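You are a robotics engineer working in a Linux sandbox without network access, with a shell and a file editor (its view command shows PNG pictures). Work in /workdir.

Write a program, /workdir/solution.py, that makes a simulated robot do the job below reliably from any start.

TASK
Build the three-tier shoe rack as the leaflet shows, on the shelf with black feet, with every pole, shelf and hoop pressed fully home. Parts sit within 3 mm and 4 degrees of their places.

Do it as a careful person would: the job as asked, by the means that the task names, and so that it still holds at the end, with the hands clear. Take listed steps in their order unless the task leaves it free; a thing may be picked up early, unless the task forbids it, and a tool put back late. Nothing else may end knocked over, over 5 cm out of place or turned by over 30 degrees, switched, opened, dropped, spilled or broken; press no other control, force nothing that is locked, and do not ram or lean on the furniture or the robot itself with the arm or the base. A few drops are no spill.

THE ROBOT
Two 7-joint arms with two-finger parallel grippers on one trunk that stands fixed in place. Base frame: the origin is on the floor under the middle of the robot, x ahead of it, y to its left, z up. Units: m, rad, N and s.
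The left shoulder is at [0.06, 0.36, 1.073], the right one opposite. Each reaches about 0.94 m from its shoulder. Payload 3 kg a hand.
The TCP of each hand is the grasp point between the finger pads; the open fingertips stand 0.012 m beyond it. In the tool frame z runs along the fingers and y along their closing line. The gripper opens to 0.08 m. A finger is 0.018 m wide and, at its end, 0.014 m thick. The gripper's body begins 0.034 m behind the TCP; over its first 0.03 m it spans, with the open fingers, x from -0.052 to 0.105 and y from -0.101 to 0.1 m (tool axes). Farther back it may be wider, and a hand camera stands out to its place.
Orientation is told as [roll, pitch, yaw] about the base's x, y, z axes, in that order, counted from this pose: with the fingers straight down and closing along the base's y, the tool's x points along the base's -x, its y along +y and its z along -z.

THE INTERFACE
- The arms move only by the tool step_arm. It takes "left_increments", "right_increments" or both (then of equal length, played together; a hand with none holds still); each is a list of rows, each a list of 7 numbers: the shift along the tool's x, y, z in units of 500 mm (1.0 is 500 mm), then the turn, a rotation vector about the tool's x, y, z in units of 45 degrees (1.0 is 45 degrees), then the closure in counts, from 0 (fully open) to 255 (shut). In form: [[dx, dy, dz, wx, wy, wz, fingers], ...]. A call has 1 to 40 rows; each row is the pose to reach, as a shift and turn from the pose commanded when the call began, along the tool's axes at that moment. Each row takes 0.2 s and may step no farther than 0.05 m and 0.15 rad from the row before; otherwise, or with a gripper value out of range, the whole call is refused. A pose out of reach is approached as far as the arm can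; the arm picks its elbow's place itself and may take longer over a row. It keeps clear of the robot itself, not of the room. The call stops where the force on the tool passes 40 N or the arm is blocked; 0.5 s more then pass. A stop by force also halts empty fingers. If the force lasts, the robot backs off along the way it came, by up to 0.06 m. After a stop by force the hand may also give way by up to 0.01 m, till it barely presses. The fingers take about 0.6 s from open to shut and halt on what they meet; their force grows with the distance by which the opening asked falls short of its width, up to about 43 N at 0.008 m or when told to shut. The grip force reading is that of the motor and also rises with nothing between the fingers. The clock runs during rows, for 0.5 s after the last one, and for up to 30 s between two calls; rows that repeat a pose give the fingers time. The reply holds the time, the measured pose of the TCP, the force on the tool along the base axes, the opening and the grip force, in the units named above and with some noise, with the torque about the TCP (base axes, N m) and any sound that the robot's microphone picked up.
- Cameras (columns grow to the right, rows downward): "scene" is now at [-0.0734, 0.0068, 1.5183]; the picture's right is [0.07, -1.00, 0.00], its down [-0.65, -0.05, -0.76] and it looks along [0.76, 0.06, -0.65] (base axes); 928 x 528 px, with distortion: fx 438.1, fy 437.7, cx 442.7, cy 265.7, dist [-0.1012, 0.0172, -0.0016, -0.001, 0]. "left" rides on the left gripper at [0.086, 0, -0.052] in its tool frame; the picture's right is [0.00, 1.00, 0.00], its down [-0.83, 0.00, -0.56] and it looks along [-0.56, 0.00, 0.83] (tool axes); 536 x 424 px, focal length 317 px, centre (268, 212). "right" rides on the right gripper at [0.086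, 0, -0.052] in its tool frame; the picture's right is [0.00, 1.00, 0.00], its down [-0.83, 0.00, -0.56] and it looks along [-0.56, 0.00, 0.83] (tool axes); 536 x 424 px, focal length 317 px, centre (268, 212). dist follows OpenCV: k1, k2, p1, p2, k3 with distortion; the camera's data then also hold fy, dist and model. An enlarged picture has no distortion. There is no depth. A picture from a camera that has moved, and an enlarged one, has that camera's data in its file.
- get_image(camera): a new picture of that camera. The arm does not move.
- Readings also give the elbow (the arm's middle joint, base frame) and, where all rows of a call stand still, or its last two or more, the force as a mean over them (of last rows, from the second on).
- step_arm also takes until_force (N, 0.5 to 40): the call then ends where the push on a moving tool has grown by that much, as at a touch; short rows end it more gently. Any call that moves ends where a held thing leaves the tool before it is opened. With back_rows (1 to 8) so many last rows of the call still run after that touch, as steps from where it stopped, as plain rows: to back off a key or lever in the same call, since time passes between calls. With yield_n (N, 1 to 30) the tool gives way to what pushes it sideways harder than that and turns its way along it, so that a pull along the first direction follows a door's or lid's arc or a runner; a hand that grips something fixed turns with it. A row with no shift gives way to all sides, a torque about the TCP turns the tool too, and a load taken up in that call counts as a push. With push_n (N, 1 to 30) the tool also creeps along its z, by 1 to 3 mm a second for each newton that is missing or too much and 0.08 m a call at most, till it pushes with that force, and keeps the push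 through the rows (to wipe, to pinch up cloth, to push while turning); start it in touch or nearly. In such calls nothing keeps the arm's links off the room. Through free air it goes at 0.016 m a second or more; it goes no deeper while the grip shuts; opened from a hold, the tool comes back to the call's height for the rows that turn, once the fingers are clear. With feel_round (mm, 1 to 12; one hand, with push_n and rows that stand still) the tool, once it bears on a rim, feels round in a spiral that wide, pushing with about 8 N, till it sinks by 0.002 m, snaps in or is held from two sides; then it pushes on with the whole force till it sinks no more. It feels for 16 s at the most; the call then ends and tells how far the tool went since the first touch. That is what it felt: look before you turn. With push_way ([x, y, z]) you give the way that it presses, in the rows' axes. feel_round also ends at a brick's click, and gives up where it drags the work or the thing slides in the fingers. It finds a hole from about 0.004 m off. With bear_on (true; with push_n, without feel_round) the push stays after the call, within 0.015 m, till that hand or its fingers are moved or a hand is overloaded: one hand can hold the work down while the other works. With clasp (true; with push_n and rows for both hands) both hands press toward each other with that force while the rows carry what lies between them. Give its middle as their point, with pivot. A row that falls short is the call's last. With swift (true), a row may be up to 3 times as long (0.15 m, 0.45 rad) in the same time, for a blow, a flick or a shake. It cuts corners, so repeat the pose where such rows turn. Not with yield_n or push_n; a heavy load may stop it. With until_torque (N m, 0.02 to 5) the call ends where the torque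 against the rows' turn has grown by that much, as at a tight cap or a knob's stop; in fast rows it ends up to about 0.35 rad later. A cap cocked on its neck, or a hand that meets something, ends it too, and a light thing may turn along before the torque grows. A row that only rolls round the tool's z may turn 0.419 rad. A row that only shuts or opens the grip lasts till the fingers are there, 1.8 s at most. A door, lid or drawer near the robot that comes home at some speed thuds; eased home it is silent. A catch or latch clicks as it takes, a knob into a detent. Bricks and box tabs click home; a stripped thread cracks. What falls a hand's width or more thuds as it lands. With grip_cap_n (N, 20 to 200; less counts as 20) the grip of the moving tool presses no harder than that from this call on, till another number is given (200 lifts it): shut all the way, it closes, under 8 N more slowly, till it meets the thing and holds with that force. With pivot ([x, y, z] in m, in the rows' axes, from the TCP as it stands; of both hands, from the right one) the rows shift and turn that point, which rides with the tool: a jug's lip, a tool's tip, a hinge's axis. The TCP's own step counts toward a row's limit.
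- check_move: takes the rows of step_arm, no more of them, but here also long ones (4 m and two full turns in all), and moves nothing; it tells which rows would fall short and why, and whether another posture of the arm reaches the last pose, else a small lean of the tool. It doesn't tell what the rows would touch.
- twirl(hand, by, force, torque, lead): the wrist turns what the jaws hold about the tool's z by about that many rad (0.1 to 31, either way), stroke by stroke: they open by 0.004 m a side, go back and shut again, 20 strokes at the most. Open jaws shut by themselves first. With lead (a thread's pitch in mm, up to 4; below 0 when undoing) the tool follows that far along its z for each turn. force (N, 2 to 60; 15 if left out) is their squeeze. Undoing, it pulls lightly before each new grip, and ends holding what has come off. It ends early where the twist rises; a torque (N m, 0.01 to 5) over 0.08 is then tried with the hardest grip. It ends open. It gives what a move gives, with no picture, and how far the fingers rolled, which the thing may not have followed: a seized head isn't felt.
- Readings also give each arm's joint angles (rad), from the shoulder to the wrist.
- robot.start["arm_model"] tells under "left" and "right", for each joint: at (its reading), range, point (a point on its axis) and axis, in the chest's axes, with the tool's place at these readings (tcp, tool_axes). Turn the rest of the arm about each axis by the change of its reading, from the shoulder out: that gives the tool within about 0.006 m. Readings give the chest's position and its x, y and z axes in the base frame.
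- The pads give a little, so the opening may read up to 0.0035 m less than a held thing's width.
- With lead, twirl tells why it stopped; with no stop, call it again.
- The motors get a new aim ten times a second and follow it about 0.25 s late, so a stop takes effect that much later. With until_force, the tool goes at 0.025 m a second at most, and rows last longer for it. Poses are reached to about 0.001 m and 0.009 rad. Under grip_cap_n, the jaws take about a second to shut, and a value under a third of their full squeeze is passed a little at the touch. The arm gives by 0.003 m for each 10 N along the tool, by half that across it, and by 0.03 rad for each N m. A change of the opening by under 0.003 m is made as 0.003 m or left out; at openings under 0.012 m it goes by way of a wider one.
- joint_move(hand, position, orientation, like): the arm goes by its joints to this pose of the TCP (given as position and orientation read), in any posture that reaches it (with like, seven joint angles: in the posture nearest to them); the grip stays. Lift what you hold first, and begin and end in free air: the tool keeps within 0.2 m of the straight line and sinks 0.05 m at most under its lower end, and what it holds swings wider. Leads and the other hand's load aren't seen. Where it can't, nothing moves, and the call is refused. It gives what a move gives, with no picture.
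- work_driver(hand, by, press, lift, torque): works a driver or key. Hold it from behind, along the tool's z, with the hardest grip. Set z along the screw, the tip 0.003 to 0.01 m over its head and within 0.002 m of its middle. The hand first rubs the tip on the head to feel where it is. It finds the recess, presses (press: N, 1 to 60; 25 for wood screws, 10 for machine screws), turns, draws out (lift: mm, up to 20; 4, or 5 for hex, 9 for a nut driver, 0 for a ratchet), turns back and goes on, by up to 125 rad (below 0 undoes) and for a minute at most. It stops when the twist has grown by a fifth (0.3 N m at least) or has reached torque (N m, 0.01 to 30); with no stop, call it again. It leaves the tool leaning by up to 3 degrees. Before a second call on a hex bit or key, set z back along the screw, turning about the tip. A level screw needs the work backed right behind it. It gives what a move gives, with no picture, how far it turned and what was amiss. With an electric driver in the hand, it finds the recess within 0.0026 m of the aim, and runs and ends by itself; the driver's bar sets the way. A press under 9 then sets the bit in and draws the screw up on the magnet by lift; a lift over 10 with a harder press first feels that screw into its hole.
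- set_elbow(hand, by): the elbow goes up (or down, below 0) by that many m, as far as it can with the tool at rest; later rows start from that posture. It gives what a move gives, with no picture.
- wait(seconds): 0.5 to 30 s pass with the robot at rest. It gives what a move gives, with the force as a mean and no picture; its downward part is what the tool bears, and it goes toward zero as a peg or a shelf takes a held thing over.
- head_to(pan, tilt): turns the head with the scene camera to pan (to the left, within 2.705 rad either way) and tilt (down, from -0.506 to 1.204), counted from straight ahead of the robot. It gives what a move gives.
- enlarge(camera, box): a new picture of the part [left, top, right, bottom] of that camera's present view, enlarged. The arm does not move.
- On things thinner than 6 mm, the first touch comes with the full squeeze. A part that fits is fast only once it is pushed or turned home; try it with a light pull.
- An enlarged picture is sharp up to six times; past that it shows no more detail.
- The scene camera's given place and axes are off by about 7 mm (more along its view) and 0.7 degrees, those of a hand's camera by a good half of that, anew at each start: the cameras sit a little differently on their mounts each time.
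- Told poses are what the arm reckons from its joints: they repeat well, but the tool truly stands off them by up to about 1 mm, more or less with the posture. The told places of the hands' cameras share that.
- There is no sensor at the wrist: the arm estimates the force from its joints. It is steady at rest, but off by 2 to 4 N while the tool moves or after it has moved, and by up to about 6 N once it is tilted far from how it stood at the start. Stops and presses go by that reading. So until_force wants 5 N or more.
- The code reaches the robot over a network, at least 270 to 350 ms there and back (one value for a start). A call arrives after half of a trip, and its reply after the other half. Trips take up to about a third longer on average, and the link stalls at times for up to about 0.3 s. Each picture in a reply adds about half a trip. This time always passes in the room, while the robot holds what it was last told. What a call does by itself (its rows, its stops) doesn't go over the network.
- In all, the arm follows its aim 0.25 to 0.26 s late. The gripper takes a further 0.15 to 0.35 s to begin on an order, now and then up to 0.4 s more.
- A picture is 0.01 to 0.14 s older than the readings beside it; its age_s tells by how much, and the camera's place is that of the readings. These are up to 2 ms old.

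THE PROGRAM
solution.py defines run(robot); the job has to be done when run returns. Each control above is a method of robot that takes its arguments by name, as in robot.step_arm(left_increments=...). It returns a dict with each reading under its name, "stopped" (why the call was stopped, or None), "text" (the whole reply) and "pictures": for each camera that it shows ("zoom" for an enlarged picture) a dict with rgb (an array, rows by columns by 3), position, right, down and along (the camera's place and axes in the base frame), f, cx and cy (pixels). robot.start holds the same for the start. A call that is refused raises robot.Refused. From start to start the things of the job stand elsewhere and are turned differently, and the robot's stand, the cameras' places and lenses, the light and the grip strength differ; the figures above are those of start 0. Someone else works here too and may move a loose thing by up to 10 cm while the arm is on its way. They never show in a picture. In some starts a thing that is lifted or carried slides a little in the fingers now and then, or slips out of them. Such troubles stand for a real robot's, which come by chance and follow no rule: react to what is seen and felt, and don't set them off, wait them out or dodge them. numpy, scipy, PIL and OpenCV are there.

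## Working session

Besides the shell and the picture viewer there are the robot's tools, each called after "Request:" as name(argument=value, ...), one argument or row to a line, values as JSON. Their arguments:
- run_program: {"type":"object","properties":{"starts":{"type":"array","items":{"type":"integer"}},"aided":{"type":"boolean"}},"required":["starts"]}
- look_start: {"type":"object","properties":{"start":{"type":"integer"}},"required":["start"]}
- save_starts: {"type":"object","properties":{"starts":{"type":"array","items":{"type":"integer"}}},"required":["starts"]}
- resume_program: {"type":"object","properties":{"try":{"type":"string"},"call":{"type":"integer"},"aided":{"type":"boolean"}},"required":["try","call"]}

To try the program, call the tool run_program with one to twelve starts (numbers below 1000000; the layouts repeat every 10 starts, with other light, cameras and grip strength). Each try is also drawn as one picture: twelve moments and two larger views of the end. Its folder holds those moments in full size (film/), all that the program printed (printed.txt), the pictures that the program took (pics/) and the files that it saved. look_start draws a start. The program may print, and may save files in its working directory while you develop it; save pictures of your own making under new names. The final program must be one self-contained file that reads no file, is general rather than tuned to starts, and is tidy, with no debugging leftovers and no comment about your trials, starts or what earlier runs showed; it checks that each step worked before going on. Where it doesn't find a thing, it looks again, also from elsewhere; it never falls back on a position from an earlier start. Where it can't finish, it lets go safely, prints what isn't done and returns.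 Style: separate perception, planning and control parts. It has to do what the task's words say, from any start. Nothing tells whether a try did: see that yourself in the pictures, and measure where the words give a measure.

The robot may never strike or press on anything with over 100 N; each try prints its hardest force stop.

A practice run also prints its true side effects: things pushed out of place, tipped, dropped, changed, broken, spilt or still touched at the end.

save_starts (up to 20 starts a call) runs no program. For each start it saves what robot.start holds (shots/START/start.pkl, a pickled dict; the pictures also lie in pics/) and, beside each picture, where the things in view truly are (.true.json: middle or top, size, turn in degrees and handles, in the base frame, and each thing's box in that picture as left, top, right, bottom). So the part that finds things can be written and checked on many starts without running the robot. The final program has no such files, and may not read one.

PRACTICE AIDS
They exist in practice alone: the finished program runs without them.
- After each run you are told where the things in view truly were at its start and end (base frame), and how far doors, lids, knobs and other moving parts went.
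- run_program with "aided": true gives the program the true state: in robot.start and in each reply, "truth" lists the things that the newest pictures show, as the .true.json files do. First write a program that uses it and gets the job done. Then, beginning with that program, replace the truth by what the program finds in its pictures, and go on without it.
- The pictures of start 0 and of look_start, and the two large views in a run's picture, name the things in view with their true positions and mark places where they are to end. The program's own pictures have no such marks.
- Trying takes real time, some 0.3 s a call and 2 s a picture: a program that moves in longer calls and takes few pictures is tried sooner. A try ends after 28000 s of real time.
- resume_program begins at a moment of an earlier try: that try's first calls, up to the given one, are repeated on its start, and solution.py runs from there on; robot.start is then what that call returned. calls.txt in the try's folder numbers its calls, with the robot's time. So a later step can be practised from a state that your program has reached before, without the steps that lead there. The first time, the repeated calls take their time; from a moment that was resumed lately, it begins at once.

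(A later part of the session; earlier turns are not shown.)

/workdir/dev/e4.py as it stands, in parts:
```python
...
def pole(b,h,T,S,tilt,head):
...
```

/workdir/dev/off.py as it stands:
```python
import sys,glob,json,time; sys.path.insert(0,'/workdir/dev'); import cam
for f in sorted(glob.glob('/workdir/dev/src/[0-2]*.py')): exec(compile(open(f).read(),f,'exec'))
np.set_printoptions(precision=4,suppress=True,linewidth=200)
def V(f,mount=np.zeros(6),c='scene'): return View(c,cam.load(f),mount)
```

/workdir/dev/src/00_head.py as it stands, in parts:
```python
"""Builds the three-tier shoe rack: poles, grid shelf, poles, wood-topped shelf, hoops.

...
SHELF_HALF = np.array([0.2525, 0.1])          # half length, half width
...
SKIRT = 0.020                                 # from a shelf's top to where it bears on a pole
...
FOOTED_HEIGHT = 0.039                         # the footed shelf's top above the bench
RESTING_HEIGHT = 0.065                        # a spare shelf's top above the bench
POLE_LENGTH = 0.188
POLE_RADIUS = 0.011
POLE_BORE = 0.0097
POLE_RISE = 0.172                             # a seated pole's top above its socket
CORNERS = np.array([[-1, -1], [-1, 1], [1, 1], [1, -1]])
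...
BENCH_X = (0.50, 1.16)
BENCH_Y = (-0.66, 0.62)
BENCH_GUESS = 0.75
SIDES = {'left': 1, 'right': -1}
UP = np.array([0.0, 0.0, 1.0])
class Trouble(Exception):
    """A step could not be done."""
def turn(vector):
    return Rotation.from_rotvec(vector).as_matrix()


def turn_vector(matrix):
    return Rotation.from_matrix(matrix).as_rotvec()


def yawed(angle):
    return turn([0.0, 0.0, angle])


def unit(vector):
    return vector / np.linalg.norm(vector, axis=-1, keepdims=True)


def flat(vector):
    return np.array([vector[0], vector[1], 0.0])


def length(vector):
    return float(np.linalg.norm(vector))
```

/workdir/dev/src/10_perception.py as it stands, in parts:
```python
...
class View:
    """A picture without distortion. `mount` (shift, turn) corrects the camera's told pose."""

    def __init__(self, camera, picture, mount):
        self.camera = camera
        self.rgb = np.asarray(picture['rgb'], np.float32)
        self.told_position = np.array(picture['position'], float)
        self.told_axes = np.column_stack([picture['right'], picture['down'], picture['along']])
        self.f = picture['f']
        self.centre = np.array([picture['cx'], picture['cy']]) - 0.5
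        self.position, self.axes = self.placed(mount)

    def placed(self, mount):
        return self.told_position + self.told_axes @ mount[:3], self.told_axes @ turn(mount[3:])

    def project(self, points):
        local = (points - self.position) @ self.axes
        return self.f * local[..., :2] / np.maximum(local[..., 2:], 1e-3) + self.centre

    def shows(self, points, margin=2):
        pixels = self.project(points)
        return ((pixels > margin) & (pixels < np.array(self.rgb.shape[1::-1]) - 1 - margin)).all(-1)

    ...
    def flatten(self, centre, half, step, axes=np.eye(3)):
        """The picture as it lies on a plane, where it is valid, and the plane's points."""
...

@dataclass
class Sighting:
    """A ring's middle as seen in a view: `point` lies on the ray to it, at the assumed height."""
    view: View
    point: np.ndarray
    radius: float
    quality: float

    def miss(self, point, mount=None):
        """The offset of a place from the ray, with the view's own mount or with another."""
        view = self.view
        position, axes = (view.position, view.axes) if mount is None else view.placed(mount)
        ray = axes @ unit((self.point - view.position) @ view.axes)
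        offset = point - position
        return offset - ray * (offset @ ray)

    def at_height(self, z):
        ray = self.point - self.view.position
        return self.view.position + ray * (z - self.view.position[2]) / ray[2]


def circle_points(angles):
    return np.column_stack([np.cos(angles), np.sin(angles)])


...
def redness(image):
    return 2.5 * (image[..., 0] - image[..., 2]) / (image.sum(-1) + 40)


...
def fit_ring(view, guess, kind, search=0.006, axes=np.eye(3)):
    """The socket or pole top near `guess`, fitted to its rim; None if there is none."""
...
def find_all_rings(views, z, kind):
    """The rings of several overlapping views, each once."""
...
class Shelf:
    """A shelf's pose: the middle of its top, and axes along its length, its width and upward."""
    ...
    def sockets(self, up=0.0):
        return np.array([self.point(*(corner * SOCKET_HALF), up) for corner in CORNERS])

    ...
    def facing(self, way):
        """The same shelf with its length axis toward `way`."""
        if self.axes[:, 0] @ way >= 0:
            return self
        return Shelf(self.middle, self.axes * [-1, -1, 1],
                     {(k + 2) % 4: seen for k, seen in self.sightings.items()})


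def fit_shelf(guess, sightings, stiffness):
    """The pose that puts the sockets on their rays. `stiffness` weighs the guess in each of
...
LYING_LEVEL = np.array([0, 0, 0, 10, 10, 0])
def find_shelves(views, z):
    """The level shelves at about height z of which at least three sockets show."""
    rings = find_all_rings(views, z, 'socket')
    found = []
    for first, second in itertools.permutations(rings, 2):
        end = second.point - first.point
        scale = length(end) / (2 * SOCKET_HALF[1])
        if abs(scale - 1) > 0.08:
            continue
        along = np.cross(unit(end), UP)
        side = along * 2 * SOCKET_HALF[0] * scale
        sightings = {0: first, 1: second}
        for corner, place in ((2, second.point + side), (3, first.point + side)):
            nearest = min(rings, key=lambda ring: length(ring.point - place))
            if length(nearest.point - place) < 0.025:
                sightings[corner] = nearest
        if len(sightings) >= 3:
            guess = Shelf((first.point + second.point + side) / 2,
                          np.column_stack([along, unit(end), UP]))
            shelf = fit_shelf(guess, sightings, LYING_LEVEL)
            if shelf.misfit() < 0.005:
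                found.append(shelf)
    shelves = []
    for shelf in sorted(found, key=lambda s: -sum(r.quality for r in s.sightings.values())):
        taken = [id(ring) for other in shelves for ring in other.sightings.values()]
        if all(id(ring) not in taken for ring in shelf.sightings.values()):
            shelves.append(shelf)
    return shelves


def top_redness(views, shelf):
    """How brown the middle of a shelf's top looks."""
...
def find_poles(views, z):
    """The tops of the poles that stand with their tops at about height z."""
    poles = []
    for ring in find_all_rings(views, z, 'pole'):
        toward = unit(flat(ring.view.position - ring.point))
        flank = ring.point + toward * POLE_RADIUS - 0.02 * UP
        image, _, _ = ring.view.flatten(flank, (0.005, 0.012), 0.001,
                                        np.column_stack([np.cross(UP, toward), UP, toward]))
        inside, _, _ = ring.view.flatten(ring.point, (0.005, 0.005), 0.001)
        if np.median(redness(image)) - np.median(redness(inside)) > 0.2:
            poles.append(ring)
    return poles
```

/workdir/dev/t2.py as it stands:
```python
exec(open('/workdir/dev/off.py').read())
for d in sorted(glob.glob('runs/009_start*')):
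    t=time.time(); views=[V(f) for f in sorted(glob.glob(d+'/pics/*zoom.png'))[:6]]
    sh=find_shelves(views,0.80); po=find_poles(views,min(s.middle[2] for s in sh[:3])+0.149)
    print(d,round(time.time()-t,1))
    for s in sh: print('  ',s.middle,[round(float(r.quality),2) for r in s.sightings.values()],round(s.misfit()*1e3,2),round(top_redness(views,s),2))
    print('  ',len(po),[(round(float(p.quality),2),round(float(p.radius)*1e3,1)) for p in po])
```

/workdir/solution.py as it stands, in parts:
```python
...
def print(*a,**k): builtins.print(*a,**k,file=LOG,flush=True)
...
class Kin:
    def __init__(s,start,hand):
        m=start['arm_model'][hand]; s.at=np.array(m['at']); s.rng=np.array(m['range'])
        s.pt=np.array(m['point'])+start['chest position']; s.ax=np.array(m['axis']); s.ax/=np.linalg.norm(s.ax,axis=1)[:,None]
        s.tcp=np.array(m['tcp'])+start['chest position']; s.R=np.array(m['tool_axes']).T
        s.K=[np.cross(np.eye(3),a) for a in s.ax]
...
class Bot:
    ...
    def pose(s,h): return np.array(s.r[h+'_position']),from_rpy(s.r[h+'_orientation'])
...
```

View /workdir/pics/m1.png

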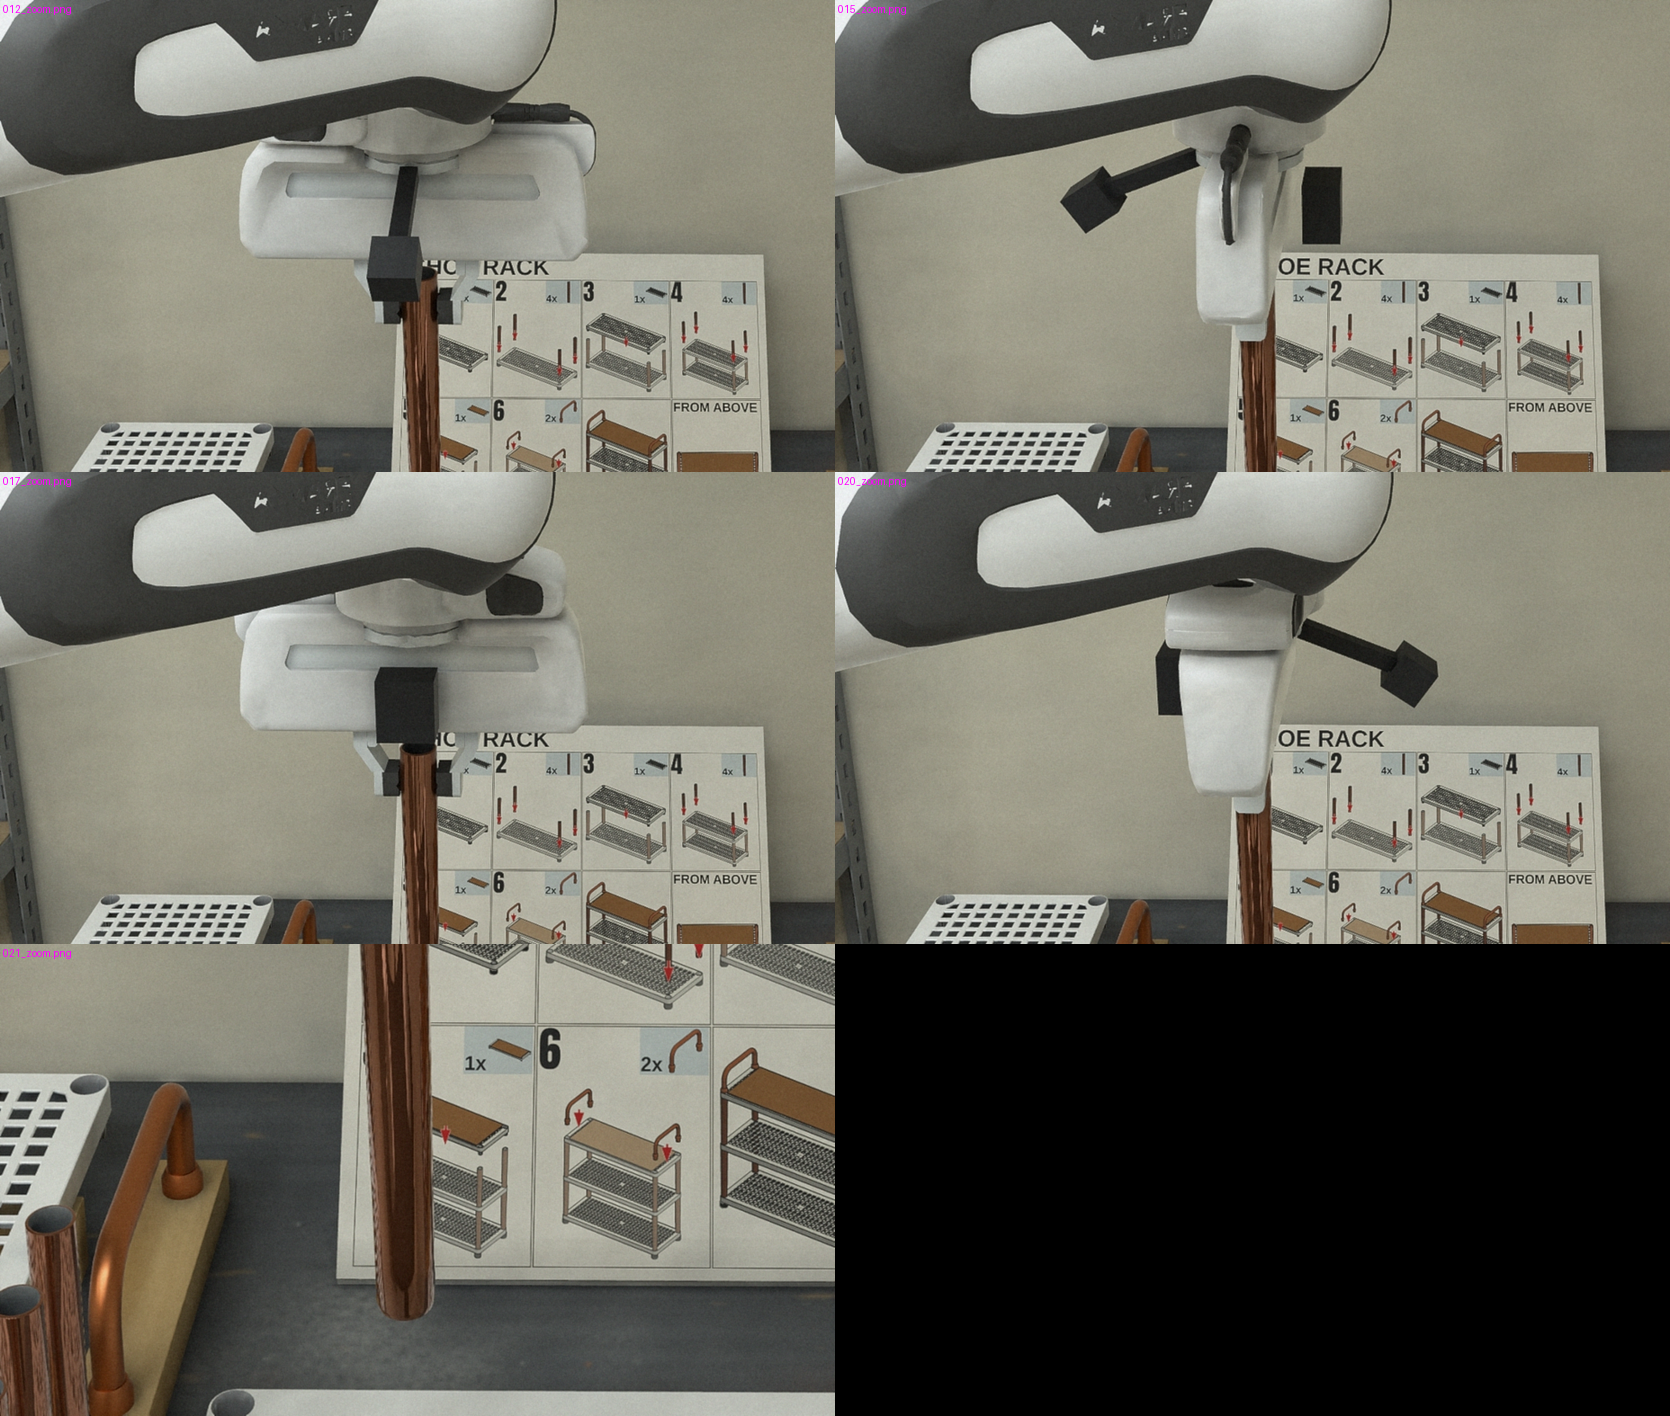

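```bash
cd /workdir
cd dev/src; python - <<'EOF'
p='10_perception.py'; s=open(p).read()
s=s.replace("""        self.position, self.axes = self.placed(mount)

""","""        self.remount(mount)

    def remount(self, mount):
        self.position, self.axes = self.placed(mount)

""")
s=s.replace("def __init__(self, camera, picture, mount):\n        self.camera = camera\n","def __init__(self, picture, mount):\n")
# sightings keep a ray in camera axes so that a view can be remounted
a=s.index("@dataclass\nclass Sighting"); b=s.index("def circle_points")
s=s[:a]+'''class Sighting:
    """A ring's middle as seen in a view: `point` lies on the ray to it, at the assumed height."""

    def __init__(self, view, point, radius, quality):
        self.view, self.point, self.radius, self.quality = view, point, radius, quality
        self.bearing = unit((point - view.position) @ view.axes)

    def miss(self, point, mount=None):
        """The offset of a place from the ray, with the view's own mount or with another."""
        view = self.view
        position, axes = (view.position, view.axes) if mount is None else view.placed(mount)
        ray, offset = axes @ self.bearing, point - position
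        return offset - ray * (offset @ ray)

    def at_height(self, z):
        ray = self.view.axes @ self.bearing
        return self.view.position + ray * (z - self.view.position[2]) / ray[2]


'''+s[b:]
s=s.replace("""    rings = find_all_rings(views, z, 'socket')
""","""    rings = [ring for ring in find_all_rings(views, z, 'socket') if ring.quality > 0.7]
""")
s=s.replace("""        if np.median(redness(image)) - np.median(redness(inside)) > 0.2:
""","""        copper = np.median(redness(image)) - np.median(redness(inside)) > 0.2
        if copper and ring.quality > 0.75 and abs(ring.radius / POLE_BORE - 1) < 0.07:
""")
s+='''def find_pole_tip(view, top, tip):
    """Where a held pole's lower end lies, from its outline near the expected `tip`."""
    step, search = 0.0001, 60
    toward = flat(view.position - tip)
    bearing = np.arctan2(toward[1], toward[0])
    grazing = np.arccos(TIP_RADIUS / length(toward))
    rises = np.linspace(0.002, 0.035, 20)
    angles = np.concatenate([grazing * np.linspace(-0.93, 0.93, 50), [grazing] * 20, [-grazing] * 20])
    rises = np.concatenate([np.zeros(50), rises, rises])
    normals = circle_points(bearing + angles)
    outline = tip + np.outer(rises, unit(top - tip))
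    outline[:, :2] += TIP_RADIUS * normals
    rays = outline - view.position
    outline = view.position + rays * (tip[2] - view.position[2]) / rays[:, 2:]
    reach = np.abs(outline - tip).max(0)[:2] + (search + 10) * step
    image, valid, points = view.flatten(tip, reach, step)

    def window(values, place):
        column, row = np.round((place - points[0, 0, :2]) / step).astype(int)
        return values[row - search:row + search + 1, column - search:column + search + 1]

    score = 0
    for place, normal in zip(outline[:, :2], 0.00025 * normals):
        edge = np.linalg.norm(window(image, place + normal) - window(image, place - normal), axis=-1)
        score += window(valid, place + normal) * edge / (edge + 25) / len(outline)
    row, column = np.unravel_index(score.argmax(), score.shape)
    if score.max() < 0.35 or max(abs(row - search), abs(column - search)) == search:
        return None
    return tip + step * np.array([column - search, row - search, 0])


def fit_mount(sightings, points, spread, points_known=False):
    """A camera's mount error, and the places that it saw. `sightings` holds (index of the
    place, sighting); `spread` is how far the mount's shift and turn are off as a rule."""
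    points = np.array(points)

    def unpack(values):
        return values[:6], points if points_known else points + values[6:].reshape(-1, 3)

    def misses(values):
        mount, places = unpack(values)
        return np.concatenate([seen.miss(places[k], mount) / 0.0004 for k, seen in sightings]
                              + [mount / np.repeat(spread, 3), values[6:] / 0.1])

    values = np.zeros(6 if points_known else 6 + points.size)
    for loss in ('linear', 'cauchy'):
        values = least_squares(misses, values, loss=loss, f_scale=2.0, x_scale=0.001).x
    mount, places = unpack(values)
    return mount, places, np.array([length(seen.miss(places[k], mount)) for k, seen in sightings])


def find_bench_edge(views, shelf, z):
    """The x of the bench's front edge: the first long, sharp change of colour before `shelf`."""
    step = 0.001
    xs = np.arange(shelf.sockets()[:, 0].min() - 0.06, BENCH_X[0] - 0.05, -step)
    points = np.stack(np.broadcast_arrays(
        xs[:, None], shelf.middle[1] + np.arange(-0.15, 0.15, 0.002), z), axis=-1)
    change = np.zeros(len(xs))
    for view in views:
        image = cv2.remap(cv2.GaussianBlur(view.rgb, (0, 0), 1.0),
                          np.float32(view.project(points)), None, cv2.INTER_LINEAR)
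        steps = np.linalg.norm(image[4:] - image[:-4], axis=-1) * view.shows(points, 12)[2:-2]
        change[2:-2] = np.maximum(change[2:-2], np.median(steps, axis=1))
    return xs[np.argmax(change > 0.5 * change.max())]


'''
open(p,'w').write(s)
p='00_head.py'; s=open(p).read()
s=s.replace("POLE_RISE =","TIP_RADIUS = 0.0099                           # a pole is a little thinner at its lower end\nPOLE_RISE =")
open(p,'w').write(s)
EOF
sed -i "s/return View(c,cam.load(f),mount)/return View(cam.load(f),mount)/; s/,c='scene'//" ../off.py
cat > 20_planning.py <<'EOF'
# ---------------------------------------------------------------------------------------------
# Planning
# ---------------------------------------------------------------------------------------------

FINGERS_DOWN = np.diag([-1.0, 1.0, -1.0])
FINGERTIP = 0.012                             # beyond the TCP
PALM = 0.034                                  # behind the TCP
EASY_SPAN = 0.692                             # shoulder to wrist, with the elbow still bent
POLE_GRIP = 0.018                             # the TCP's depth under a held pole's top

# Joint angles that the arms should stay near.
PARKED = (-0.2, -0.8, 0.0, 2.3, 0.0, 1.3, -0.2)
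REACHING = (0.1, 0.3, 0.0, 1.9, 0.0, 0.7)

# The palm, the hand camera and the box opposite it, as corners in the tool's axes.
HAND_BOXES = (((-0.024, -0.102, -0.06), (0.024, 0.102, -PALM)),
              ((-0.032, -0.102, -0.10), (0.032, 0.102, -0.06)),
              ((0.068, -0.016, -0.08), (0.108, 0.016, -0.038)),
              ((-0.052, -0.018, -0.10), (-0.03, 0.018, -0.05)))
HAND_POINTS = np.array([point for low, high in HAND_BOXES for point in itertools.product(
    *(np.linspace(a, b, 2 + int((b - a) / 0.008)) for a, b in zip(low, high)))])


def tool_axes(tilt, heading=0.0, roll=0.0):
    """Fingers down, tilted toward `heading` and rolled about themselves, all in degrees.
    Without roll the camera is behind the fingers; at 180 it is ahead of them."""
    tilt, heading, roll = np.radians([tilt, heading, roll])
    return yawed(heading) @ turn([0.0, -tilt, 0.0]) @ FINGERS_DOWN @ yawed(roll)


def reaching_posture(side, axes):
    """Joint angles for a tool that points downward; the camera turns by way of the outside."""
    camera = np.cross(axes[:, 1], -UP)
    twist = np.arctan2(SIDES[side] * camera[1], -camera[0])
    return (*REACHING, 0.15 - (twist + 2 * np.pi * (twist < -2.0)))


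class Reach:
    """How far an arm has to stretch for a pose."""

    def __init__(self, model, chest):
        points, along = np.array(model['point']), np.array(model['tool_axes'][2])
        wrist = points[5] - model['tcp']
        self.shoulder = points[1] + chest
        self.behind = -wrist @ along
        self.aside = length(wrist + self.behind * along)

    def span(self, position, axes):
        offset = position - self.behind * axes[:, 2] - self.shoulder
        axial = offset @ axes[:, 2]
        return np.hypot(axial, length(offset - axial * axes[:, 2]) - self.aside)

    def heading(self, position):
        offset = position - self.shoulder
        return np.degrees(np.arctan2(offset[1], offset[0]))

    def least_tilt(self, position, heading=0.0):
        for tilt in range(0, 90):
            if self.span(position, tool_axes(tilt, heading)) < EASY_SPAN:
                return tilt
        raise Trouble('a place is out of reach')


@dataclass
class Column:
    """Something to keep clear of, from its top down to the bench."""
    top: np.ndarray
    half: np.ndarray
    axes: np.ndarray

    @classmethod
    def of_pole(cls, top):
        return cls(top, np.full(2, POLE_RADIUS), np.eye(3))

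    @classmethod
    def of_shelf(cls, shelf):
        return cls(shelf.middle, SHELF_HALF, shelf.axes)

    def distance(self, points):
        local = (points - self.top) @ self.axes
        outside = np.column_stack([np.abs(local[:, :2]) - self.half, local[:, 2]])
        return (np.linalg.norm(np.maximum(outside, 0), axis=1) + np.minimum(outside.max(1), 0)).min()


def clearance(position, axes, columns):
    points = position + HAND_POINTS @ axes.T
    return min((column.distance(points) for column in columns), default=np.inf)


def first_clear(choices, room, enough=0.012):
    """The first choice that leaves enough room, or else the one that leaves most."""
    return max(choices, key=lambda choice: min(room(choice), enough))


def plan_pole(side, reach, top, socket, columns):
    """The tool's axes for taking the pole at `top` and for setting it into `socket`.
    Both have the same tilt, so the pole stays upright."""
    heading = reach.heading(socket) / 2
    least = reach.least_tilt(socket + (POLE_LENGTH - POLE_GRIP + 0.03) * UP, heading)
    # Tilted far, a camera behind the fingers would lose sight of the pole's tip.
    choices = [(tilt, -SIDES[side] * swing, 0)
               for swing in (0, -25, 90, 75, 105) for tilt in (least, least + 6, least + 12)
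               if tilt <= 18]
    choices += [(max(least, 10), SIDES[side] * swing, 180) for swing in (0, -20, 20)]
    grip = top - POLE_GRIP * UP
    choices = [choice for choice in choices if reach.span(top + 0.06 * UP, tool_axes(*choice)) < EASY_SPAN]
    if not choices:
        raise Trouble('a pole is out of reach')
    tilt, swing, roll = first_clear(choices, lambda c: clearance(grip, tool_axes(*c), columns))
    return tool_axes(tilt, swing, roll), tool_axes(tilt, heading, roll)


def calibration_poses(side, target, z):
    """Tool poses at height z from which the hand camera sees `target` from different sides."""
    for tilt, heading, roll, ahead in ((0, 0, 0, 0.07), (22, 0, 0, 0.16),
                                       (0, -60, 0, 0.03), (20, 20, 180, 0.0)):
        axes = tool_axes(tilt, SIDES[side] * heading, roll)
        yield flat(target) - ahead * np.cross(axes[:, 1], UP) + z * UP, axes


def search_offsets():
    """Where to aim, relative to a hole, as one try after another misses it."""
    yield from (np.zeros(3), np.zeros(3))
    for radius, count in ((0.0012, 6), (0.0024, 10)):
        for k in range(count):
            yield yawed(2 * np.pi * (k // 2 / count + k % 2 / 2)) @ [radius, 0, 0]


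EOF
cat > 30_control.py <<'EOF'
# ---------------------------------------------------------------------------------------------
# Control
# ---------------------------------------------------------------------------------------------

class Slipped(Trouble):
    """The held thing has left the fingers."""


class Blocked(Trouble):
    """The arm met something, or fell short of its goal."""


class Arm:
    """One arm with its gripper; `link.readings` holds the newest reply."""

    def __init__(self, link, side):
        self.link, self.side = link, side
        start = link.readings
        self.reach = Reach(start['arm_model'][side], np.array(start['chest position']))
        self.closure = 0
        self.parked = False

    def read(self, name):
        return np.array(self.link.readings[f'{self.side}_{name}'])

    @property
    def position(self):
        return self.read('position')

    @property
    def axes(self):
        return Rotation.from_euler('xyz', self.read('orientation')).as_matrix() @ FINGERS_DOWN

    @property
    def gap(self):
        return float(self.read('finger_gap'))

    def local(self, points):
        return (points - self.position) @ self.axes

    def world(self, points):
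        return self.position + points @ self.axes.T

    def shift(self, offset, twist=np.zeros(3), pace=0.03, spin=0.1, touch=None):
        """A straight move by `offset` and `twist`, at most `pace` and `spin` a row.
        With `touch` it ends where the force grows by that much; tells if it ran to its end."""
        count = int(np.ceil(max(length(offset) / pace, length(twist) / spin, 1)))
        calls = -(-count // 40)
        count = -(-count // calls)
        options = {'until_force': touch} if touch else {}
        self.parked = False
        for _ in range(calls):
            whole = np.concatenate([offset @ self.axes / 0.5, twist @ self.axes / (np.pi / 4)]) / calls
            rows = [[*(whole * (k + 1) / count).tolist(), self.closure] for k in range(count)]
            stopped = self.link.call('step_arm', **{f'{self.side}_increments': rows}, **options)
            if stopped and 'left the tool' in stopped:
                raise Slipped(f'a part slipped out of the {self.side} hand')
            if stopped and not touch:
                raise Blocked(f'the {self.side} arm was stopped')
            if stopped:
                return False
        return True

    def glide(self, position, axes=None, **how):
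        twist = np.zeros(3) if axes is None else turn_vector(axes @ self.axes.T)
        return self.shift(position - self.position, twist, **how)

    def go(self, position, axes=None, within=0.002, **how):
        """A straight move through free air, made good until the tool is there."""
        for _ in range(3):
            self.glide(position, axes, **how)
            askew = 0 if axes is None else length(turn_vector(axes @ self.axes.T))
            if length(position - self.position) < within and askew < 0.006 + 3 * within:
                return
        if length(position - self.position) > 0.006 + within:
            raise Blocked(f'the {self.side} arm fell short')

    def rise_to(self, z):
        if z > self.position[2] + 0.005:
            self.glide(flat(self.position) + z * UP)

    def swing(self, position, axes, posture=None):
        """A move by the joints, which also brings the arm into a known posture."""
        posture = reaching_posture(self.side, axes) if posture is None else posture
        angles = Rotation.from_matrix(axes @ FINGERS_DOWN).as_euler('xyz')
        self.parked = False
        if self.link.call('joint_move', hand=self.side, position=position.tolist(),
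                          orientation=angles.tolist(), like=[float(q) for q in posture]):
            raise Blocked(f'the {self.side} arm was stopped')

    def park(self):
        if not self.parked:
            self.swing(np.array([0.38, 0.47 * SIDES[self.side], 1.25]), tool_axes(15), PARKED)
            self.parked = True

    def jaws(self, gap):
        """Opens the fingers to `gap`, or shuts them with 0."""
        closure = round(255 * (1 - gap / 0.08))
        if closure != self.closure or abs(self.gap - gap) > 0.004:
            self.closure = closure
            self.link.call('step_arm', **{f'{self.side}_increments': [[0, 0, 0, 0, 0, 0, closure]]})

    def press(self, steer, force=33.0, until_snap=True):
        """Presses down in steps until the joint snaps or the force is reached, then eases off.
        `steer` gives the sideways correction. Tells whether it snapped and the lowest height."""
        start, idle, asked = self.position[2], self.read('force')[2], 0.0
        snaps = self.link.snaps
        for _ in range(14):
            borne = self.read('force')[2] - idle
            if borne > force - 1.5 or (until_snap and self.link.snaps > snaps):
                break
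            stroke = np.clip((force - borne) / 2600, 0.0015, 0.006)
            asked += stroke
            if not self.shift(steer() - stroke * UP, pace=0.002, touch=30):
                asked = start - self.position[2]
                break
        lowest = self.position[2]
        self.shift(max(asked - (start - lowest), 0) * UP, pace=0.005)
        return self.link.snaps > snaps, lowest


class Link:
    """The calls to the robot, with the newest readings and a count of the snaps heard."""

    def __init__(self, robot):
        self.robot, self.readings, self.snaps = robot, robot.start, 0

    def call(self, name, **arguments):
        try:
            self.readings = getattr(self.robot, name)(**arguments)
        except self.robot.Refused as refusal:
            raise Blocked(f'{name} was refused: {refusal}') from refusal
        self.snaps += str(self.readings.get('heard', '')).count('snap')
        return self.readings['stopped']

    def picture(self, camera):
        return self.robot.get_image(camera=camera)['pictures'][camera]

    def enlarged(self, camera, box):
        return self.robot.enlarge(camera=camera, box=[round(b) for b in box])['pictures']['zoom']


class Cameras:
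    """Takes views, with each camera's mount error as far as it is known."""

    def __init__(self, link, arms):
        self.link, self.arms = link, arms
        self.mounts = {name: np.zeros(6) for name in ('scene', *arms)}
        self.lenses = {name: link.readings['pictures'][name] for name in self.mounts}
        self.seats = {}
        for side, arm in arms.items():
            view = View(self.lenses[side], self.mounts[side])
            self.seats[side] = arm.local(view.position), arm.axes.T @ view.axes

    def face_bench(self):
        self.link.call('head_to', pan=0.0, tilt=0.62)
        self.lenses['scene'] = self.link.picture('scene')

    def whole(self, side):
        return View(self.link.picture(side), self.mounts[side])

    def pixels(self, camera, points):
        """Where places lie in a camera's whole picture."""
        lens, mount = self.lenses[camera], self.mounts[camera]
        if camera == 'scene':
            position = np.array(lens['position'])
            axes = np.column_stack([lens['right'], lens['down'], lens['along']])
        else:
            arm = self.arms[camera]
            position, axes = arm.world(self.seats[camera][0]), arm.axes @ self.seats[camera][1]
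        local = (np.atleast_2d(points) - position - axes @ mount[:3]) @ axes @ turn(mount[3:])
        matrix = np.array([[lens['f'], 0, lens['cx']], [0, lens.get('fy', lens['f']), lens['cy']],
                           [0, 0, 1]])
        distortion = np.array(lens.get('dist', np.zeros(5)), float)
        return cv2.projectPoints(local, np.zeros(3), np.zeros(3), matrix, distortion)[0][:, 0]

    def enlarge(self, camera, middle, size):
        whole = np.array(self.lenses[camera]['rgb'].shape[1::-1])
        size = whole * np.clip((size / whole).max(), 1 / 6, 1)
        corner = np.clip(middle - size / 2, 0, whole - size)
        return View(self.link.enlarged(camera, [*corner, *(corner + size)]), self.mounts[camera])

    def close_up(self, camera, points, margin):
        """An enlarged view of these places, with `margin` (m) round them."""
        corners = np.array(list(itertools.product((-margin, margin), repeat=3))) * [1, 1, 0.5]
        pixels = self.pixels(camera, (np.atleast_2d(points)[:, None] + corners).reshape(-1, 3))
        return self.enlarge(camera, (pixels.min(0) + pixels.max(0)) / 2, np.ptp(pixels, axis=0))

    def survey(self, low, high):
        """Overlapping enlarged views of the bench between two heights."""
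        pixels = self.pixels('scene', np.array(list(itertools.product(BENCH_X, BENCH_Y, (low, high)))))
        span = np.ptp(pixels, axis=0)
        counts = np.ceil(span / [210, 112]).astype(int)
        return [self.enlarge('scene', pixels.min(0) + span * (np.array(cell) + 0.5) / counts,
                             span / counts + 16)
                for cell in itertools.product(range(counts[0]), range(counts[1]))]


EOF
cat > 40_job.py <<'EOF'
# ---------------------------------------------------------------------------------------------
# The job
# ---------------------------------------------------------------------------------------------

class Workshop:
    """The robot and what it knows of the bench and the parts."""

    def __init__(self, robot):
        self.link = Link(robot)
        self.arms = {side: Arm(self.link, side) for side in SIDES}
        self.cameras = Cameras(self.link, self.arms)
        self.bench = BENCH_GUESS
        self.bench_edge = None
        self.base = None                      # the footed shelf, its length toward the left
        self.spare = {}                       # the shelves that wait, by name
        self.loose_poles = []                 # the tops of the poles that wait
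        self.tiers = 1                        # shelves in the rack
        self.poles = {}                       # corner: top, of the poles on the highest shelf

    def deck(self):
        """The rack's highest shelf."""
        return Shelf(self.base.point(up=(self.tiers - 1) * (POLE_RISE + SKIRT)), self.base.axes)

    def corner(self, side, far):
        return next(k for k, (along, across) in enumerate(CORNERS)
                    if along == SIDES[side] and (across < 0) == far)

    def columns(self):
        tops = [*self.loose_poles, *self.poles.values()]
        return [Column.of_shelf(self.deck()), *map(Column.of_pole, tops)]

    def headroom(self):
        """A height at which the empty hand passes over everything."""
        return max(column.top[2] for column in self.columns()) + 0.06

    def park(self, *sides):
        for side in sides or SIDES:
            arm = self.arms[side]
            if not arm.parked:
                if self.base is not None:
                    self.clear_away(arm)
                arm.park()

    def clear_away(self, arm):
        """Brings the hand up over the parts, drawing it in where the arm would overstretch."""
        goal = flat(arm.position) + max(arm.position[2], self.headroom()) * UP
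        while arm.reach.span(goal, arm.axes) > EASY_SPAN + 0.008 and goal[0] > BENCH_X[0]:
            goal[0] -= 0.005
        if length(goal - arm.position) > 0.005:
            arm.glide(goal)

    def come_over(self, arm, position, axes):
        """Brings the empty hand to a pose from above."""
        self.clear_away(arm)
        above = flat(position) + max(position[2], self.headroom()) * UP
        while arm.reach.span(above, axes) > EASY_SPAN + 0.008 and above[0] > BENCH_X[0]:
            above[0] -= 0.005
        arm.swing(above, axes)
        if length(position - above) > 0.002:
            arm.go(position, axes)

    def first_survey(self):
        """Finds the three shelves and the poles; the footed shelf is the lowest."""
        for _ in range(3):
            views = self.cameras.survey(self.bench + 0.03, self.bench + 0.1)
            shelves = find_shelves(views, self.bench + RESTING_HEIGHT - 0.01)[:3]
            if len(shelves) == 3:
                wooden = max(shelves, key=lambda shelf: top_redness(views, shelf))
                footed, grid = sorted((shelf for shelf in shelves if shelf is not wooden),
                                      key=lambda shelf: shelf.middle[2])
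                self.base = footed.facing([0, 1, 0])
                self.spare = {'grid': grid, 'wood-topped': wooden}
                self.bench = footed.middle[2] - FOOTED_HEIGHT
                poles = find_poles(views, self.bench + POLE_LENGTH)[:8]
                self.loose_poles = [pole.point for pole in poles]
                if len(poles) == 8:
                    return views, poles
        raise Trouble('not all shelves and poles were found')

    def calibrate_hand(self, side, poles):
        """Finds a hand camera's mount error from the sockets and pole tops on its side.
        Returns those places, each with its sighting by the scene camera; None if they disagree."""
        arm = self.arms[side]
        corners = [self.corner(side, far) for far in (False, True)]
        points = list(self.base.sockets()[corners])
        views = []
        for position, axes in calibration_poses(side, np.mean(points, axis=0), self.headroom() + 0.02):
            self.come_over(arm, position, axes)
            views.append(self.cameras.whole(side))
        self.park(side)
        poles = [pole for pole in poles if pole.point[1] * SIDES[side] > 0]
        for search in (0.025, 0.006):
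            sightings = [(k, fit_ring(view, point, 'socket', search) if k < 2
                          else fit_ring(view, point, 'pole', 0.02))
                         for k, point in enumerate(points) for view in views if view.shows(point, 12)]
            sightings = [(k, seen) for k, seen in sightings if seen and seen.quality > 0.7]
            if len(sightings) < 4:
                return None
            mount, points, misses = fit_mount(sightings, points, (0.004, 0.007))
            for view in views:
                view.remount(mount)
            top = points[:2, 2].mean() - FOOTED_HEIGHT + POLE_LENGTH
            points = [*points, *(pole.at_height(top) for pole in poles)][:2 + len(poles)]
        counts = np.bincount([k for (k, _), miss in zip(sightings, misses) if miss < 0.0008],
                             minlength=len(points))
        if counts.sum() < 0.8 * len(sightings) or (counts >= 2).sum() < 3 or counts[:2].max() < 2:
            return None
        self.cameras.mounts[side] = mount
        from_head = [self.base.sightings.get(k) for k in corners] + poles
        return [(point, seen) for point, seen, count in zip(points, from_head, counts)
                if seen and count >= 2]

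    def get_ready(self):
        """Finds the parts and calibrates all three cameras on them."""
        self.park()
        self.cameras.face_bench()
        for _ in range(3):
            views, poles = self.first_survey()
            marks = [self.calibrate_hand(side, poles) for side in SIDES]
            if None in marks:
                continue
            points, sightings = zip(*marks[0], *marks[1])
            mount, _, misses = fit_mount(list(enumerate(sightings)), points, (0.007, 0.012), True)
            if misses.max() < 0.003:
                break
        else:
            raise Trouble('the cameras could not be calibrated')
        self.cameras.mounts['scene'] = mount
        for view in views:
            view.remount(mount)
        self.base = fit_shelf(self.base, self.base.sightings, LYING_LEVEL)
        self.bench = self.base.middle[2] - FOOTED_HEIGHT
        self.bench_edge = find_bench_edge(views, self.base, self.bench)
        self.loose_poles = [pole.at_height(self.bench + POLE_LENGTH) for pole in poles]
        self.spare = {name: fit_shelf(shelf, shelf.sightings, LYING_LEVEL)
                      for name, shelf in self.spare.items()}


EOF
cat > 50_poles.py <<'EOF'
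class PoleFitter:
    """Takes a pole from its block and presses it into a socket of the highest shelf."""

    def __init__(self, shop, side, far):
        self.shop, self.side, self.far = shop, side, far
        self.arm = shop.arms[side]
        self.corner = shop.corner(side, far)
        self.socket = shop.deck().sockets()[self.corner]
        self.top = self.tip = None            # of the held pole, in the tool's axes

    def fit(self):
        self.take()
        self.enter()
        self.press_home()

    def choose(self):
        """The lower tier uses up the far poles, which the rack would later hem in."""
        poles = sorted((top for top in self.shop.loose_poles if top[1] * SIDES[self.side] > 0),
                       key=lambda top: top[0])
        if not poles:
            raise Trouble(f'no pole is left on the {self.side}')
        return poles[-1 if self.shop.tiers == 1 else 0]

    def take(self):
        shop, arm = self.shop, self.arm
        top = self.choose()
        shop.loose_poles = [other for other in shop.loose_poles if other is not top]
        taking, self.setting = plan_pole(self.side, arm.reach, top, self.socket, shop.columns())
        arm.jaws(0.036)
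        shop.come_over(arm, top + 0.04 * UP, taking)
        seen = fit_ring(shop.cameras.whole(self.side), top, 'pole', 0.012)
        if not seen:
            raise Trouble('pole not seen')
        top = seen.at_height(top[2])
        arm.go(top + 0.018 * UP, taking, within=0.0006)
        if not arm.glide(top - POLE_GRIP * UP, pace=0.005, touch=8):
            raise Trouble('touched on the way down')
        self.top, self.tip = (arm.local(end) * [1, 0, 1] for end in (top, top - POLE_LENGTH * UP))
        arm.jaws(0)
        if not 0.019 < arm.gap < 0.025:
            raise Trouble('no pole in hand')
        arm.shift(0.035 * UP, pace=0.012)

    def aim(self, tip):
        """The tool's position that brings the pole's tip to that place."""
        return self.arm.position + tip - self.arm.world(self.tip)

    def look(self):
        """Measures the socket and the pole's tip in one picture."""
        arm = self.arm
        view = self.shop.cameras.close_up(self.side, [self.socket, arm.world(self.tip)], 0.02)
        seen = fit_ring(view, self.socket, 'socket', 0.008)
        tip = find_pole_tip(view, arm.world(self.top), arm.world(self.tip))
        note('look', seen and (seen.quality, seen.radius, seen.at_height(self.socket[2]) - self.socket), tip is not None and tip - arm.world(self.tip))
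        if not seen or tip is None:
            raise Trouble('socket or tip not seen')
        self.socket = seen.at_height(self.socket[2])
        self.tip = arm.local(tip)

    def enter(self):
        arm = self.arm
        hover = self.socket + 0.035 * UP
        arm.rise_to(self.aim(hover)[2])
        arm.go(hover - self.setting @ self.tip, self.setting)
        for offset in search_offsets():
            self.look()
            for height, pace in ((0.014, 0.005), (0.005, 0.002), (-0.008, 0.0012)):
                if not arm.glide(self.aim(self.socket + offset + height * UP), pace=pace, touch=6):
                    break
            depth = self.socket[2] - arm.world(self.tip)[2]
            note('enter', depth, arm.world(self.tip) - self.socket, arm.world(self.top) - self.socket)
            if depth > 0.005:
                return
            arm.glide(self.aim(self.socket + 0.035 * UP))
        raise Trouble('the pole did not find its socket')

    def press_home(self):
        arm = self.arm
        snapped, lowest = arm.press(lambda: flat(self.socket - arm.world(self.top)))
        note('press', snapped, arm.world(self.top) - self.socket)
        arm.jaws(0.036)
        top = self.socket + POLE_RISE * UP
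        arm.glide(top + 0.04 * UP)
        seen = fit_ring(self.shop.cameras.whole(self.side), top, 'pole')
        note('top', seen and (seen.quality, seen.radius, seen.at_height(top[2]) - top))
        self.shop.poles[self.corner] = seen.at_height(top[2])


def fit_poles(shop):
    for side in SIDES:
        for far in (True, False):
            PoleFitter(shop, side, far).fit()
        shop.park(side)


EOF
cat > 90_run.py <<'EOF'
def run(robot):
    shop = Workshop(robot)
    shop.get_ready()
    fit_poles(shop)
EOF
cd /workdir; cat > dev/debug.py <<'EOF'

# ======== development only ========
import pickle, base64, zlib, time as _time, traceback
np.set_printoptions(precision=4, suppress=True, linewidth=250)
_LOG = open('log.txt', 'w'); _N = [0]
def _f(x):
    if isinstance(x, (float, np.floating)): return f'{x:.4f}'
    if isinstance(x, (tuple, list)): return '(' + ' '.join(_f(y) for y in x) + ')'
    return str(x)
def note(*a): print('#', _N[0], *map(_f, a), file=_LOG, flush=True)
_call = Link.call
def _logged(self, name, **k):
    _N[0] += 1
    try: s = _call(self, name, **k)
    except Exception as e:
        print(_N[0], name, 'EXC', e, {a: b for a, b in k.items() if 'incr' not in a}, file=_LOG, flush=True); raise
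    r = self.readings; h = k.get('hand') or ('left' if 'left_increments' in k else 'right')
    extra = {a: b for a, b in r.items() if not a.startswith(('left_', 'right_', 'chest', 'head', 'left joints', 'right joints', 'stopped', 'hardest', 'stops so')) and a not in ('text', 'pictures', 'time_s', 'truth')}
    print(_N[0], name[:5], h[0], r['time_s'], r[h + '_position'], r[h + '_orientation'], 'F', r[h + '_force'], 'M', r[h + '_moment'], 'g', r[h + '_finger_gap'], 'q', np.round(r[h + '_joint angles'], 2).tolist(), ('STOP ' + s[:110]) if s else '', str(extra)[:200] if extra else '', file=_LOG, flush=True)
    return s
Link.call = _logged
def _counted(fn):
    def g(self, *a, **k):
        _N[0] += 1
        return fn(self, *a, **k)
    return g
Link.picture = _counted(Link.picture); Link.enlarged = _counted(Link.enlarged)
_fit_mount = fit_mount
def fit_mount(*a, **k):
    m, p, e = _fit_mount(*a, **k); note('mount', m, 'n', len(e), 'miss mm', (e * 1e3).round(1), 'pts', p[:3].round(4).tolist()); return m, p, e
_plan_pole = plan_pole
def plan_pole(side, reach, top, socket, columns):
    a, b = _plan_pole(side, reach, top, socket, columns); note('plan', side, top, socket, 'tilt', np.degrees(np.arccos(-a[2, 2])), 'cam', a[:, 0], 'room', clearance(top - POLE_GRIP * UP, a, columns)); return a, b
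def _plain(x):
    if isinstance(x, Shelf): return ('Shelf', x.middle, x.axes)
    if isinstance(x, dict): return {k: _plain(v) for k, v in x.items()}
    return x
def _unplain(x):
    if isinstance(x, tuple) and len(x) == 3 and isinstance(x[0], str) and x[0] == 'Shelf': return Shelf(x[1], x[2])
    if isinstance(x, dict): return {k: _unplain(v) for k, v in x.items()}
    return x
def save(shop, name):
    st = shop.link.robot.start if 'arm_model' in shop.link.robot.start else _START[0]
    start = {k: v for k, v in st.items() if k not in ('truth', 'text')}
    strip = lambda p: {k: (np.zeros(v.shape, np.uint8) if k == 'rgb' else v) for k, v in p.items()}
    start['pictures'] = {c: strip(p) for c, p in st['pictures'].items()}
    d = dict(start=start, n=_N[0], shop={k: _plain(v) for k, v in vars(shop).items() if k not in ('link', 'arms', 'cameras')}, mounts=shop.cameras.mounts, lens=strip(shop.cameras.lenses['scene']), arms={s: (a.closure, a.parked) for s, a in shop.arms.items()})
    open(f'state_{name}.txt', 'w').write(base64.b64encode(zlib.compress(pickle.dumps(d))).decode()); note('SAVED', name, 'real', round(_time.time() - _T0))
_START = [None]; _T0 = _time.time()
def restore(robot, text):
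    d = pickle.loads(zlib.decompress(base64.b64decode(text))); _START[0] = d['start']; _N[0] = d['n']
    class Fake: start = d['start']
    shop = Workshop(Fake); shop.link.robot = robot; shop.link.readings = robot.start
    vars(shop).update({k: _unplain(v) for k, v in d['shop'].items()}); shop.cameras.mounts = d['mounts']; shop.cameras.lenses['scene'] = d['lens']
    for s, a in shop.arms.items(): a.closure, a.parked = d['arms'][s]
    if 'left_position' not in robot.start or 'arm_model' not in robot.start: shop.link.call('wait', seconds=0.5)
    return shop
EOF
cat > dev/build.sh <<'EOF'
#!/bin/bash
# build.sh                      -> final solution.py (notes stripped)
# build.sh main.py [state.txt]  -> development build
cd /workdir
if [ -z "$1" ]; then cat dev/src/*.py | grep -v '^ *note(' > solution.py
else cat dev/src/*.py dev/debug.py > solution.py; [ -n "$2" ] && echo "STATE='$(cat $2)'" >> solution.py; cat $1 >> solution.py; fi
python -m py_compile solution.py && rm -rf __pycache__
EOF
chmod +x dev/build.sh; cat > dev/m1.py <<'EOF'
def run(robot):
    shop = Workshop(robot)
    shop.get_ready(); note('bench', shop.bench, shop.bench_edge, shop.base.middle, [s.middle for s in shop.spare.values()], shop.loose_poles); save(shop, 'ready')
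    fit_poles(shop); save(shop, 'poles1')
EOF
dev/build.sh dev/m1.py; python dev/t2.py | awk '{print $1,$2,$3,$4}' | tr '\n' ';' | cut -c1-1500
```

```text
runs/009_start0 2.1  ;[ 0.7843 -0.0239 0.7825];[ 0.8384 -0.5102 0.8016];[0.8209 0.4368 0.8127] [1.0,;8 [(1.0, 9.5), (1.0,;runs/009_start1 2.1  ;[0.8569 0.4189 0.8192] [1.0,;[ 0.7767 -0.0374 0.7827];[ 0.7968 -0.5066 0.8152];8 [(1.0, 9.5), (1.0,;runs/009_start11 2.0  ;[ 0.756 -0.0312 0.7673];[0.8566 0.4379 0.7777] [1.0,;[ 0.7974 -0.5117 0.7875];8 [(1.0, 9.5), (1.0,;runs/009_start2 2.0  ;[ 0.753 -0.0494 0.7756];[0.8697 0.4187 0.7939] [1.0,;[ 0.8152 -0.4954 0.8041];8 [(1.0, 9.5), (1.0,;runs/009_start3 2.2  ;[ 0.7657 -0.0391 0.7845];[0.8197 0.4113 0.8074] [0.97,;[ 0.8426 -0.4956 0.8188];8 [(1.0, 9.5), (1.0,;runs/009_start4 2.0  ;[0.8436 0.4295 0.8001] [1.0,;[ 0.7518 -0.0302 0.7763];[ 0.8435 -0.4923 0.7911];8 [(1.0, 9.7), (1.0,;runs/009_start5 2.3  ;[ 0.8401 -0.4838 0.8069];[ 0.7522 -0.0268 0.7834];[0.8346 0.4303 0.8111] [1.0,;8 [(1.0, 9.7), (1.0,;runs/009_start7 2.4  ;[ 0.7654 -0.0413 0.7805];[0.8513 0.414 0.8069] [1.0,;[ 0.8444 -0.4969 0.8103];8 [(1.0, 9.6), (1.0,;
```

Request:
run_program(
  starts=[4],
  aided=true,
)

```text
start 4: the program crashed; ended at 83 s after 49 calls; force stops 0; side effects: sr pole4 is still touched; picture: runs/015_start4/film.png
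truly, at the start (base frame, m): footed shelf middle [0.765, -0.035, 0.76], turned -90.0 degrees; grid shelf middle [0.85, 0.422, 0.787], turned 0.0 degrees; wood-topped shelf middle [0.85, -0.492, 0.788], turned 0.0 degrees; copper pole middle [0.63, 0.27, 0.834], turned -90.0 degrees; copper pole middle [0.685, 0.27, 0.834], turned -90.0 degrees; copper pole middle [0.74, 0.27, 0.834], turned -90.0 degrees; copper pole middle [0.795, 0.27, 0.834], turned -90.0 degrees; copper pole middle [0.63, -0.34, 0.834], turned -90.0 degrees; copper pole middle [0.685, -0.34, 0.834], turned -90.0 degrees; copper pole middle [0.74, -0.34, 0.834], turned -90.0 degrees; copper pole middle [0.795, -0.34, 0.834], turned -90.0 degrees; copper hoop middle [0.955, 0.27, 0.802], turned -90.0 degrees; copper hoop middle [0.955, -0.34, 0.802], turned -90.0 degrees; drying block middle [0.835, -0.34, 0.754], turned -90.0 degrees; drying rest middle [0.85, -0.492, 0.762], turned -90.0 degrees; drying block middle [0.835, 0.27, 0.754], turned -90.0 degrees
truly, at the end (base frame, m): footed shelf middle [0.765, -0.033, 0.778], turned -90.0 degrees; grid shelf middle [0.85, 0.422, 0.787], turned 0.0 degrees; wood-topped shelf middle [0.85, -0.492, 0.788], turned 0.0 degrees; copper pole middle [0.63, 0.27, 0.834], turned -90.0 degrees; copper pole middle [0.685, 0.27, 0.834], turned -90.0 degrees; copper pole middle [0.74, 0.27, 0.834], turned -90.0 degrees; copper pole middle [0.851, 0.206, 0.905], turned -120.0 degrees; copper pole middle [0.63, -0.34, 0.834], turned -90.0 degrees; copper pole middle [0.685, -0.34, 0.834], turned -90.0 degrees; copper pole middle [0.74, -0.34, 0.834], turned -90.0 degrees; copper pole middle [0.795, -0.34, 0.834], turned -90.0 degrees; copper hoop middle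 [0.955, 0.27, 0.802], turned -90.0 degrees; copper hoop middle [0.955, -0.34, 0.802], turned -90.0 degrees; drying block middle [0.835, 0.27, 0.754], turned -90.0 degrees; drying rest middle [0.85, 0.422, 0.762], turned -90.0 degrees; shoe rack leaflet middle [1.089, -0.035, 0.873], turned -90.0 degrees
Traceback (most recent call last):
  File "solution.py", line 1022, in run
    fit_poles(shop); save(shop, 'poles1')
    ~~~~~~~~~^^^^^^
  File "solution.py", line 954, in fit_poles
    PoleFitter(shop, side, far).fit()
    ~~~~~~~~~~~~~~~~~~~~~~~~~~~~~~~^^
  File "solution.py", line 875, in fit
    self.enter()
    ~~~~~~~~~~^^
  File "solution.py", line 928, in enter
    self.look()
    ~~~~~~~~~^^
  File "solution.py", line 918, in look
    raise Trouble('socket or tip not seen')
<run_path>.Trouble: socket or tip not seen
```

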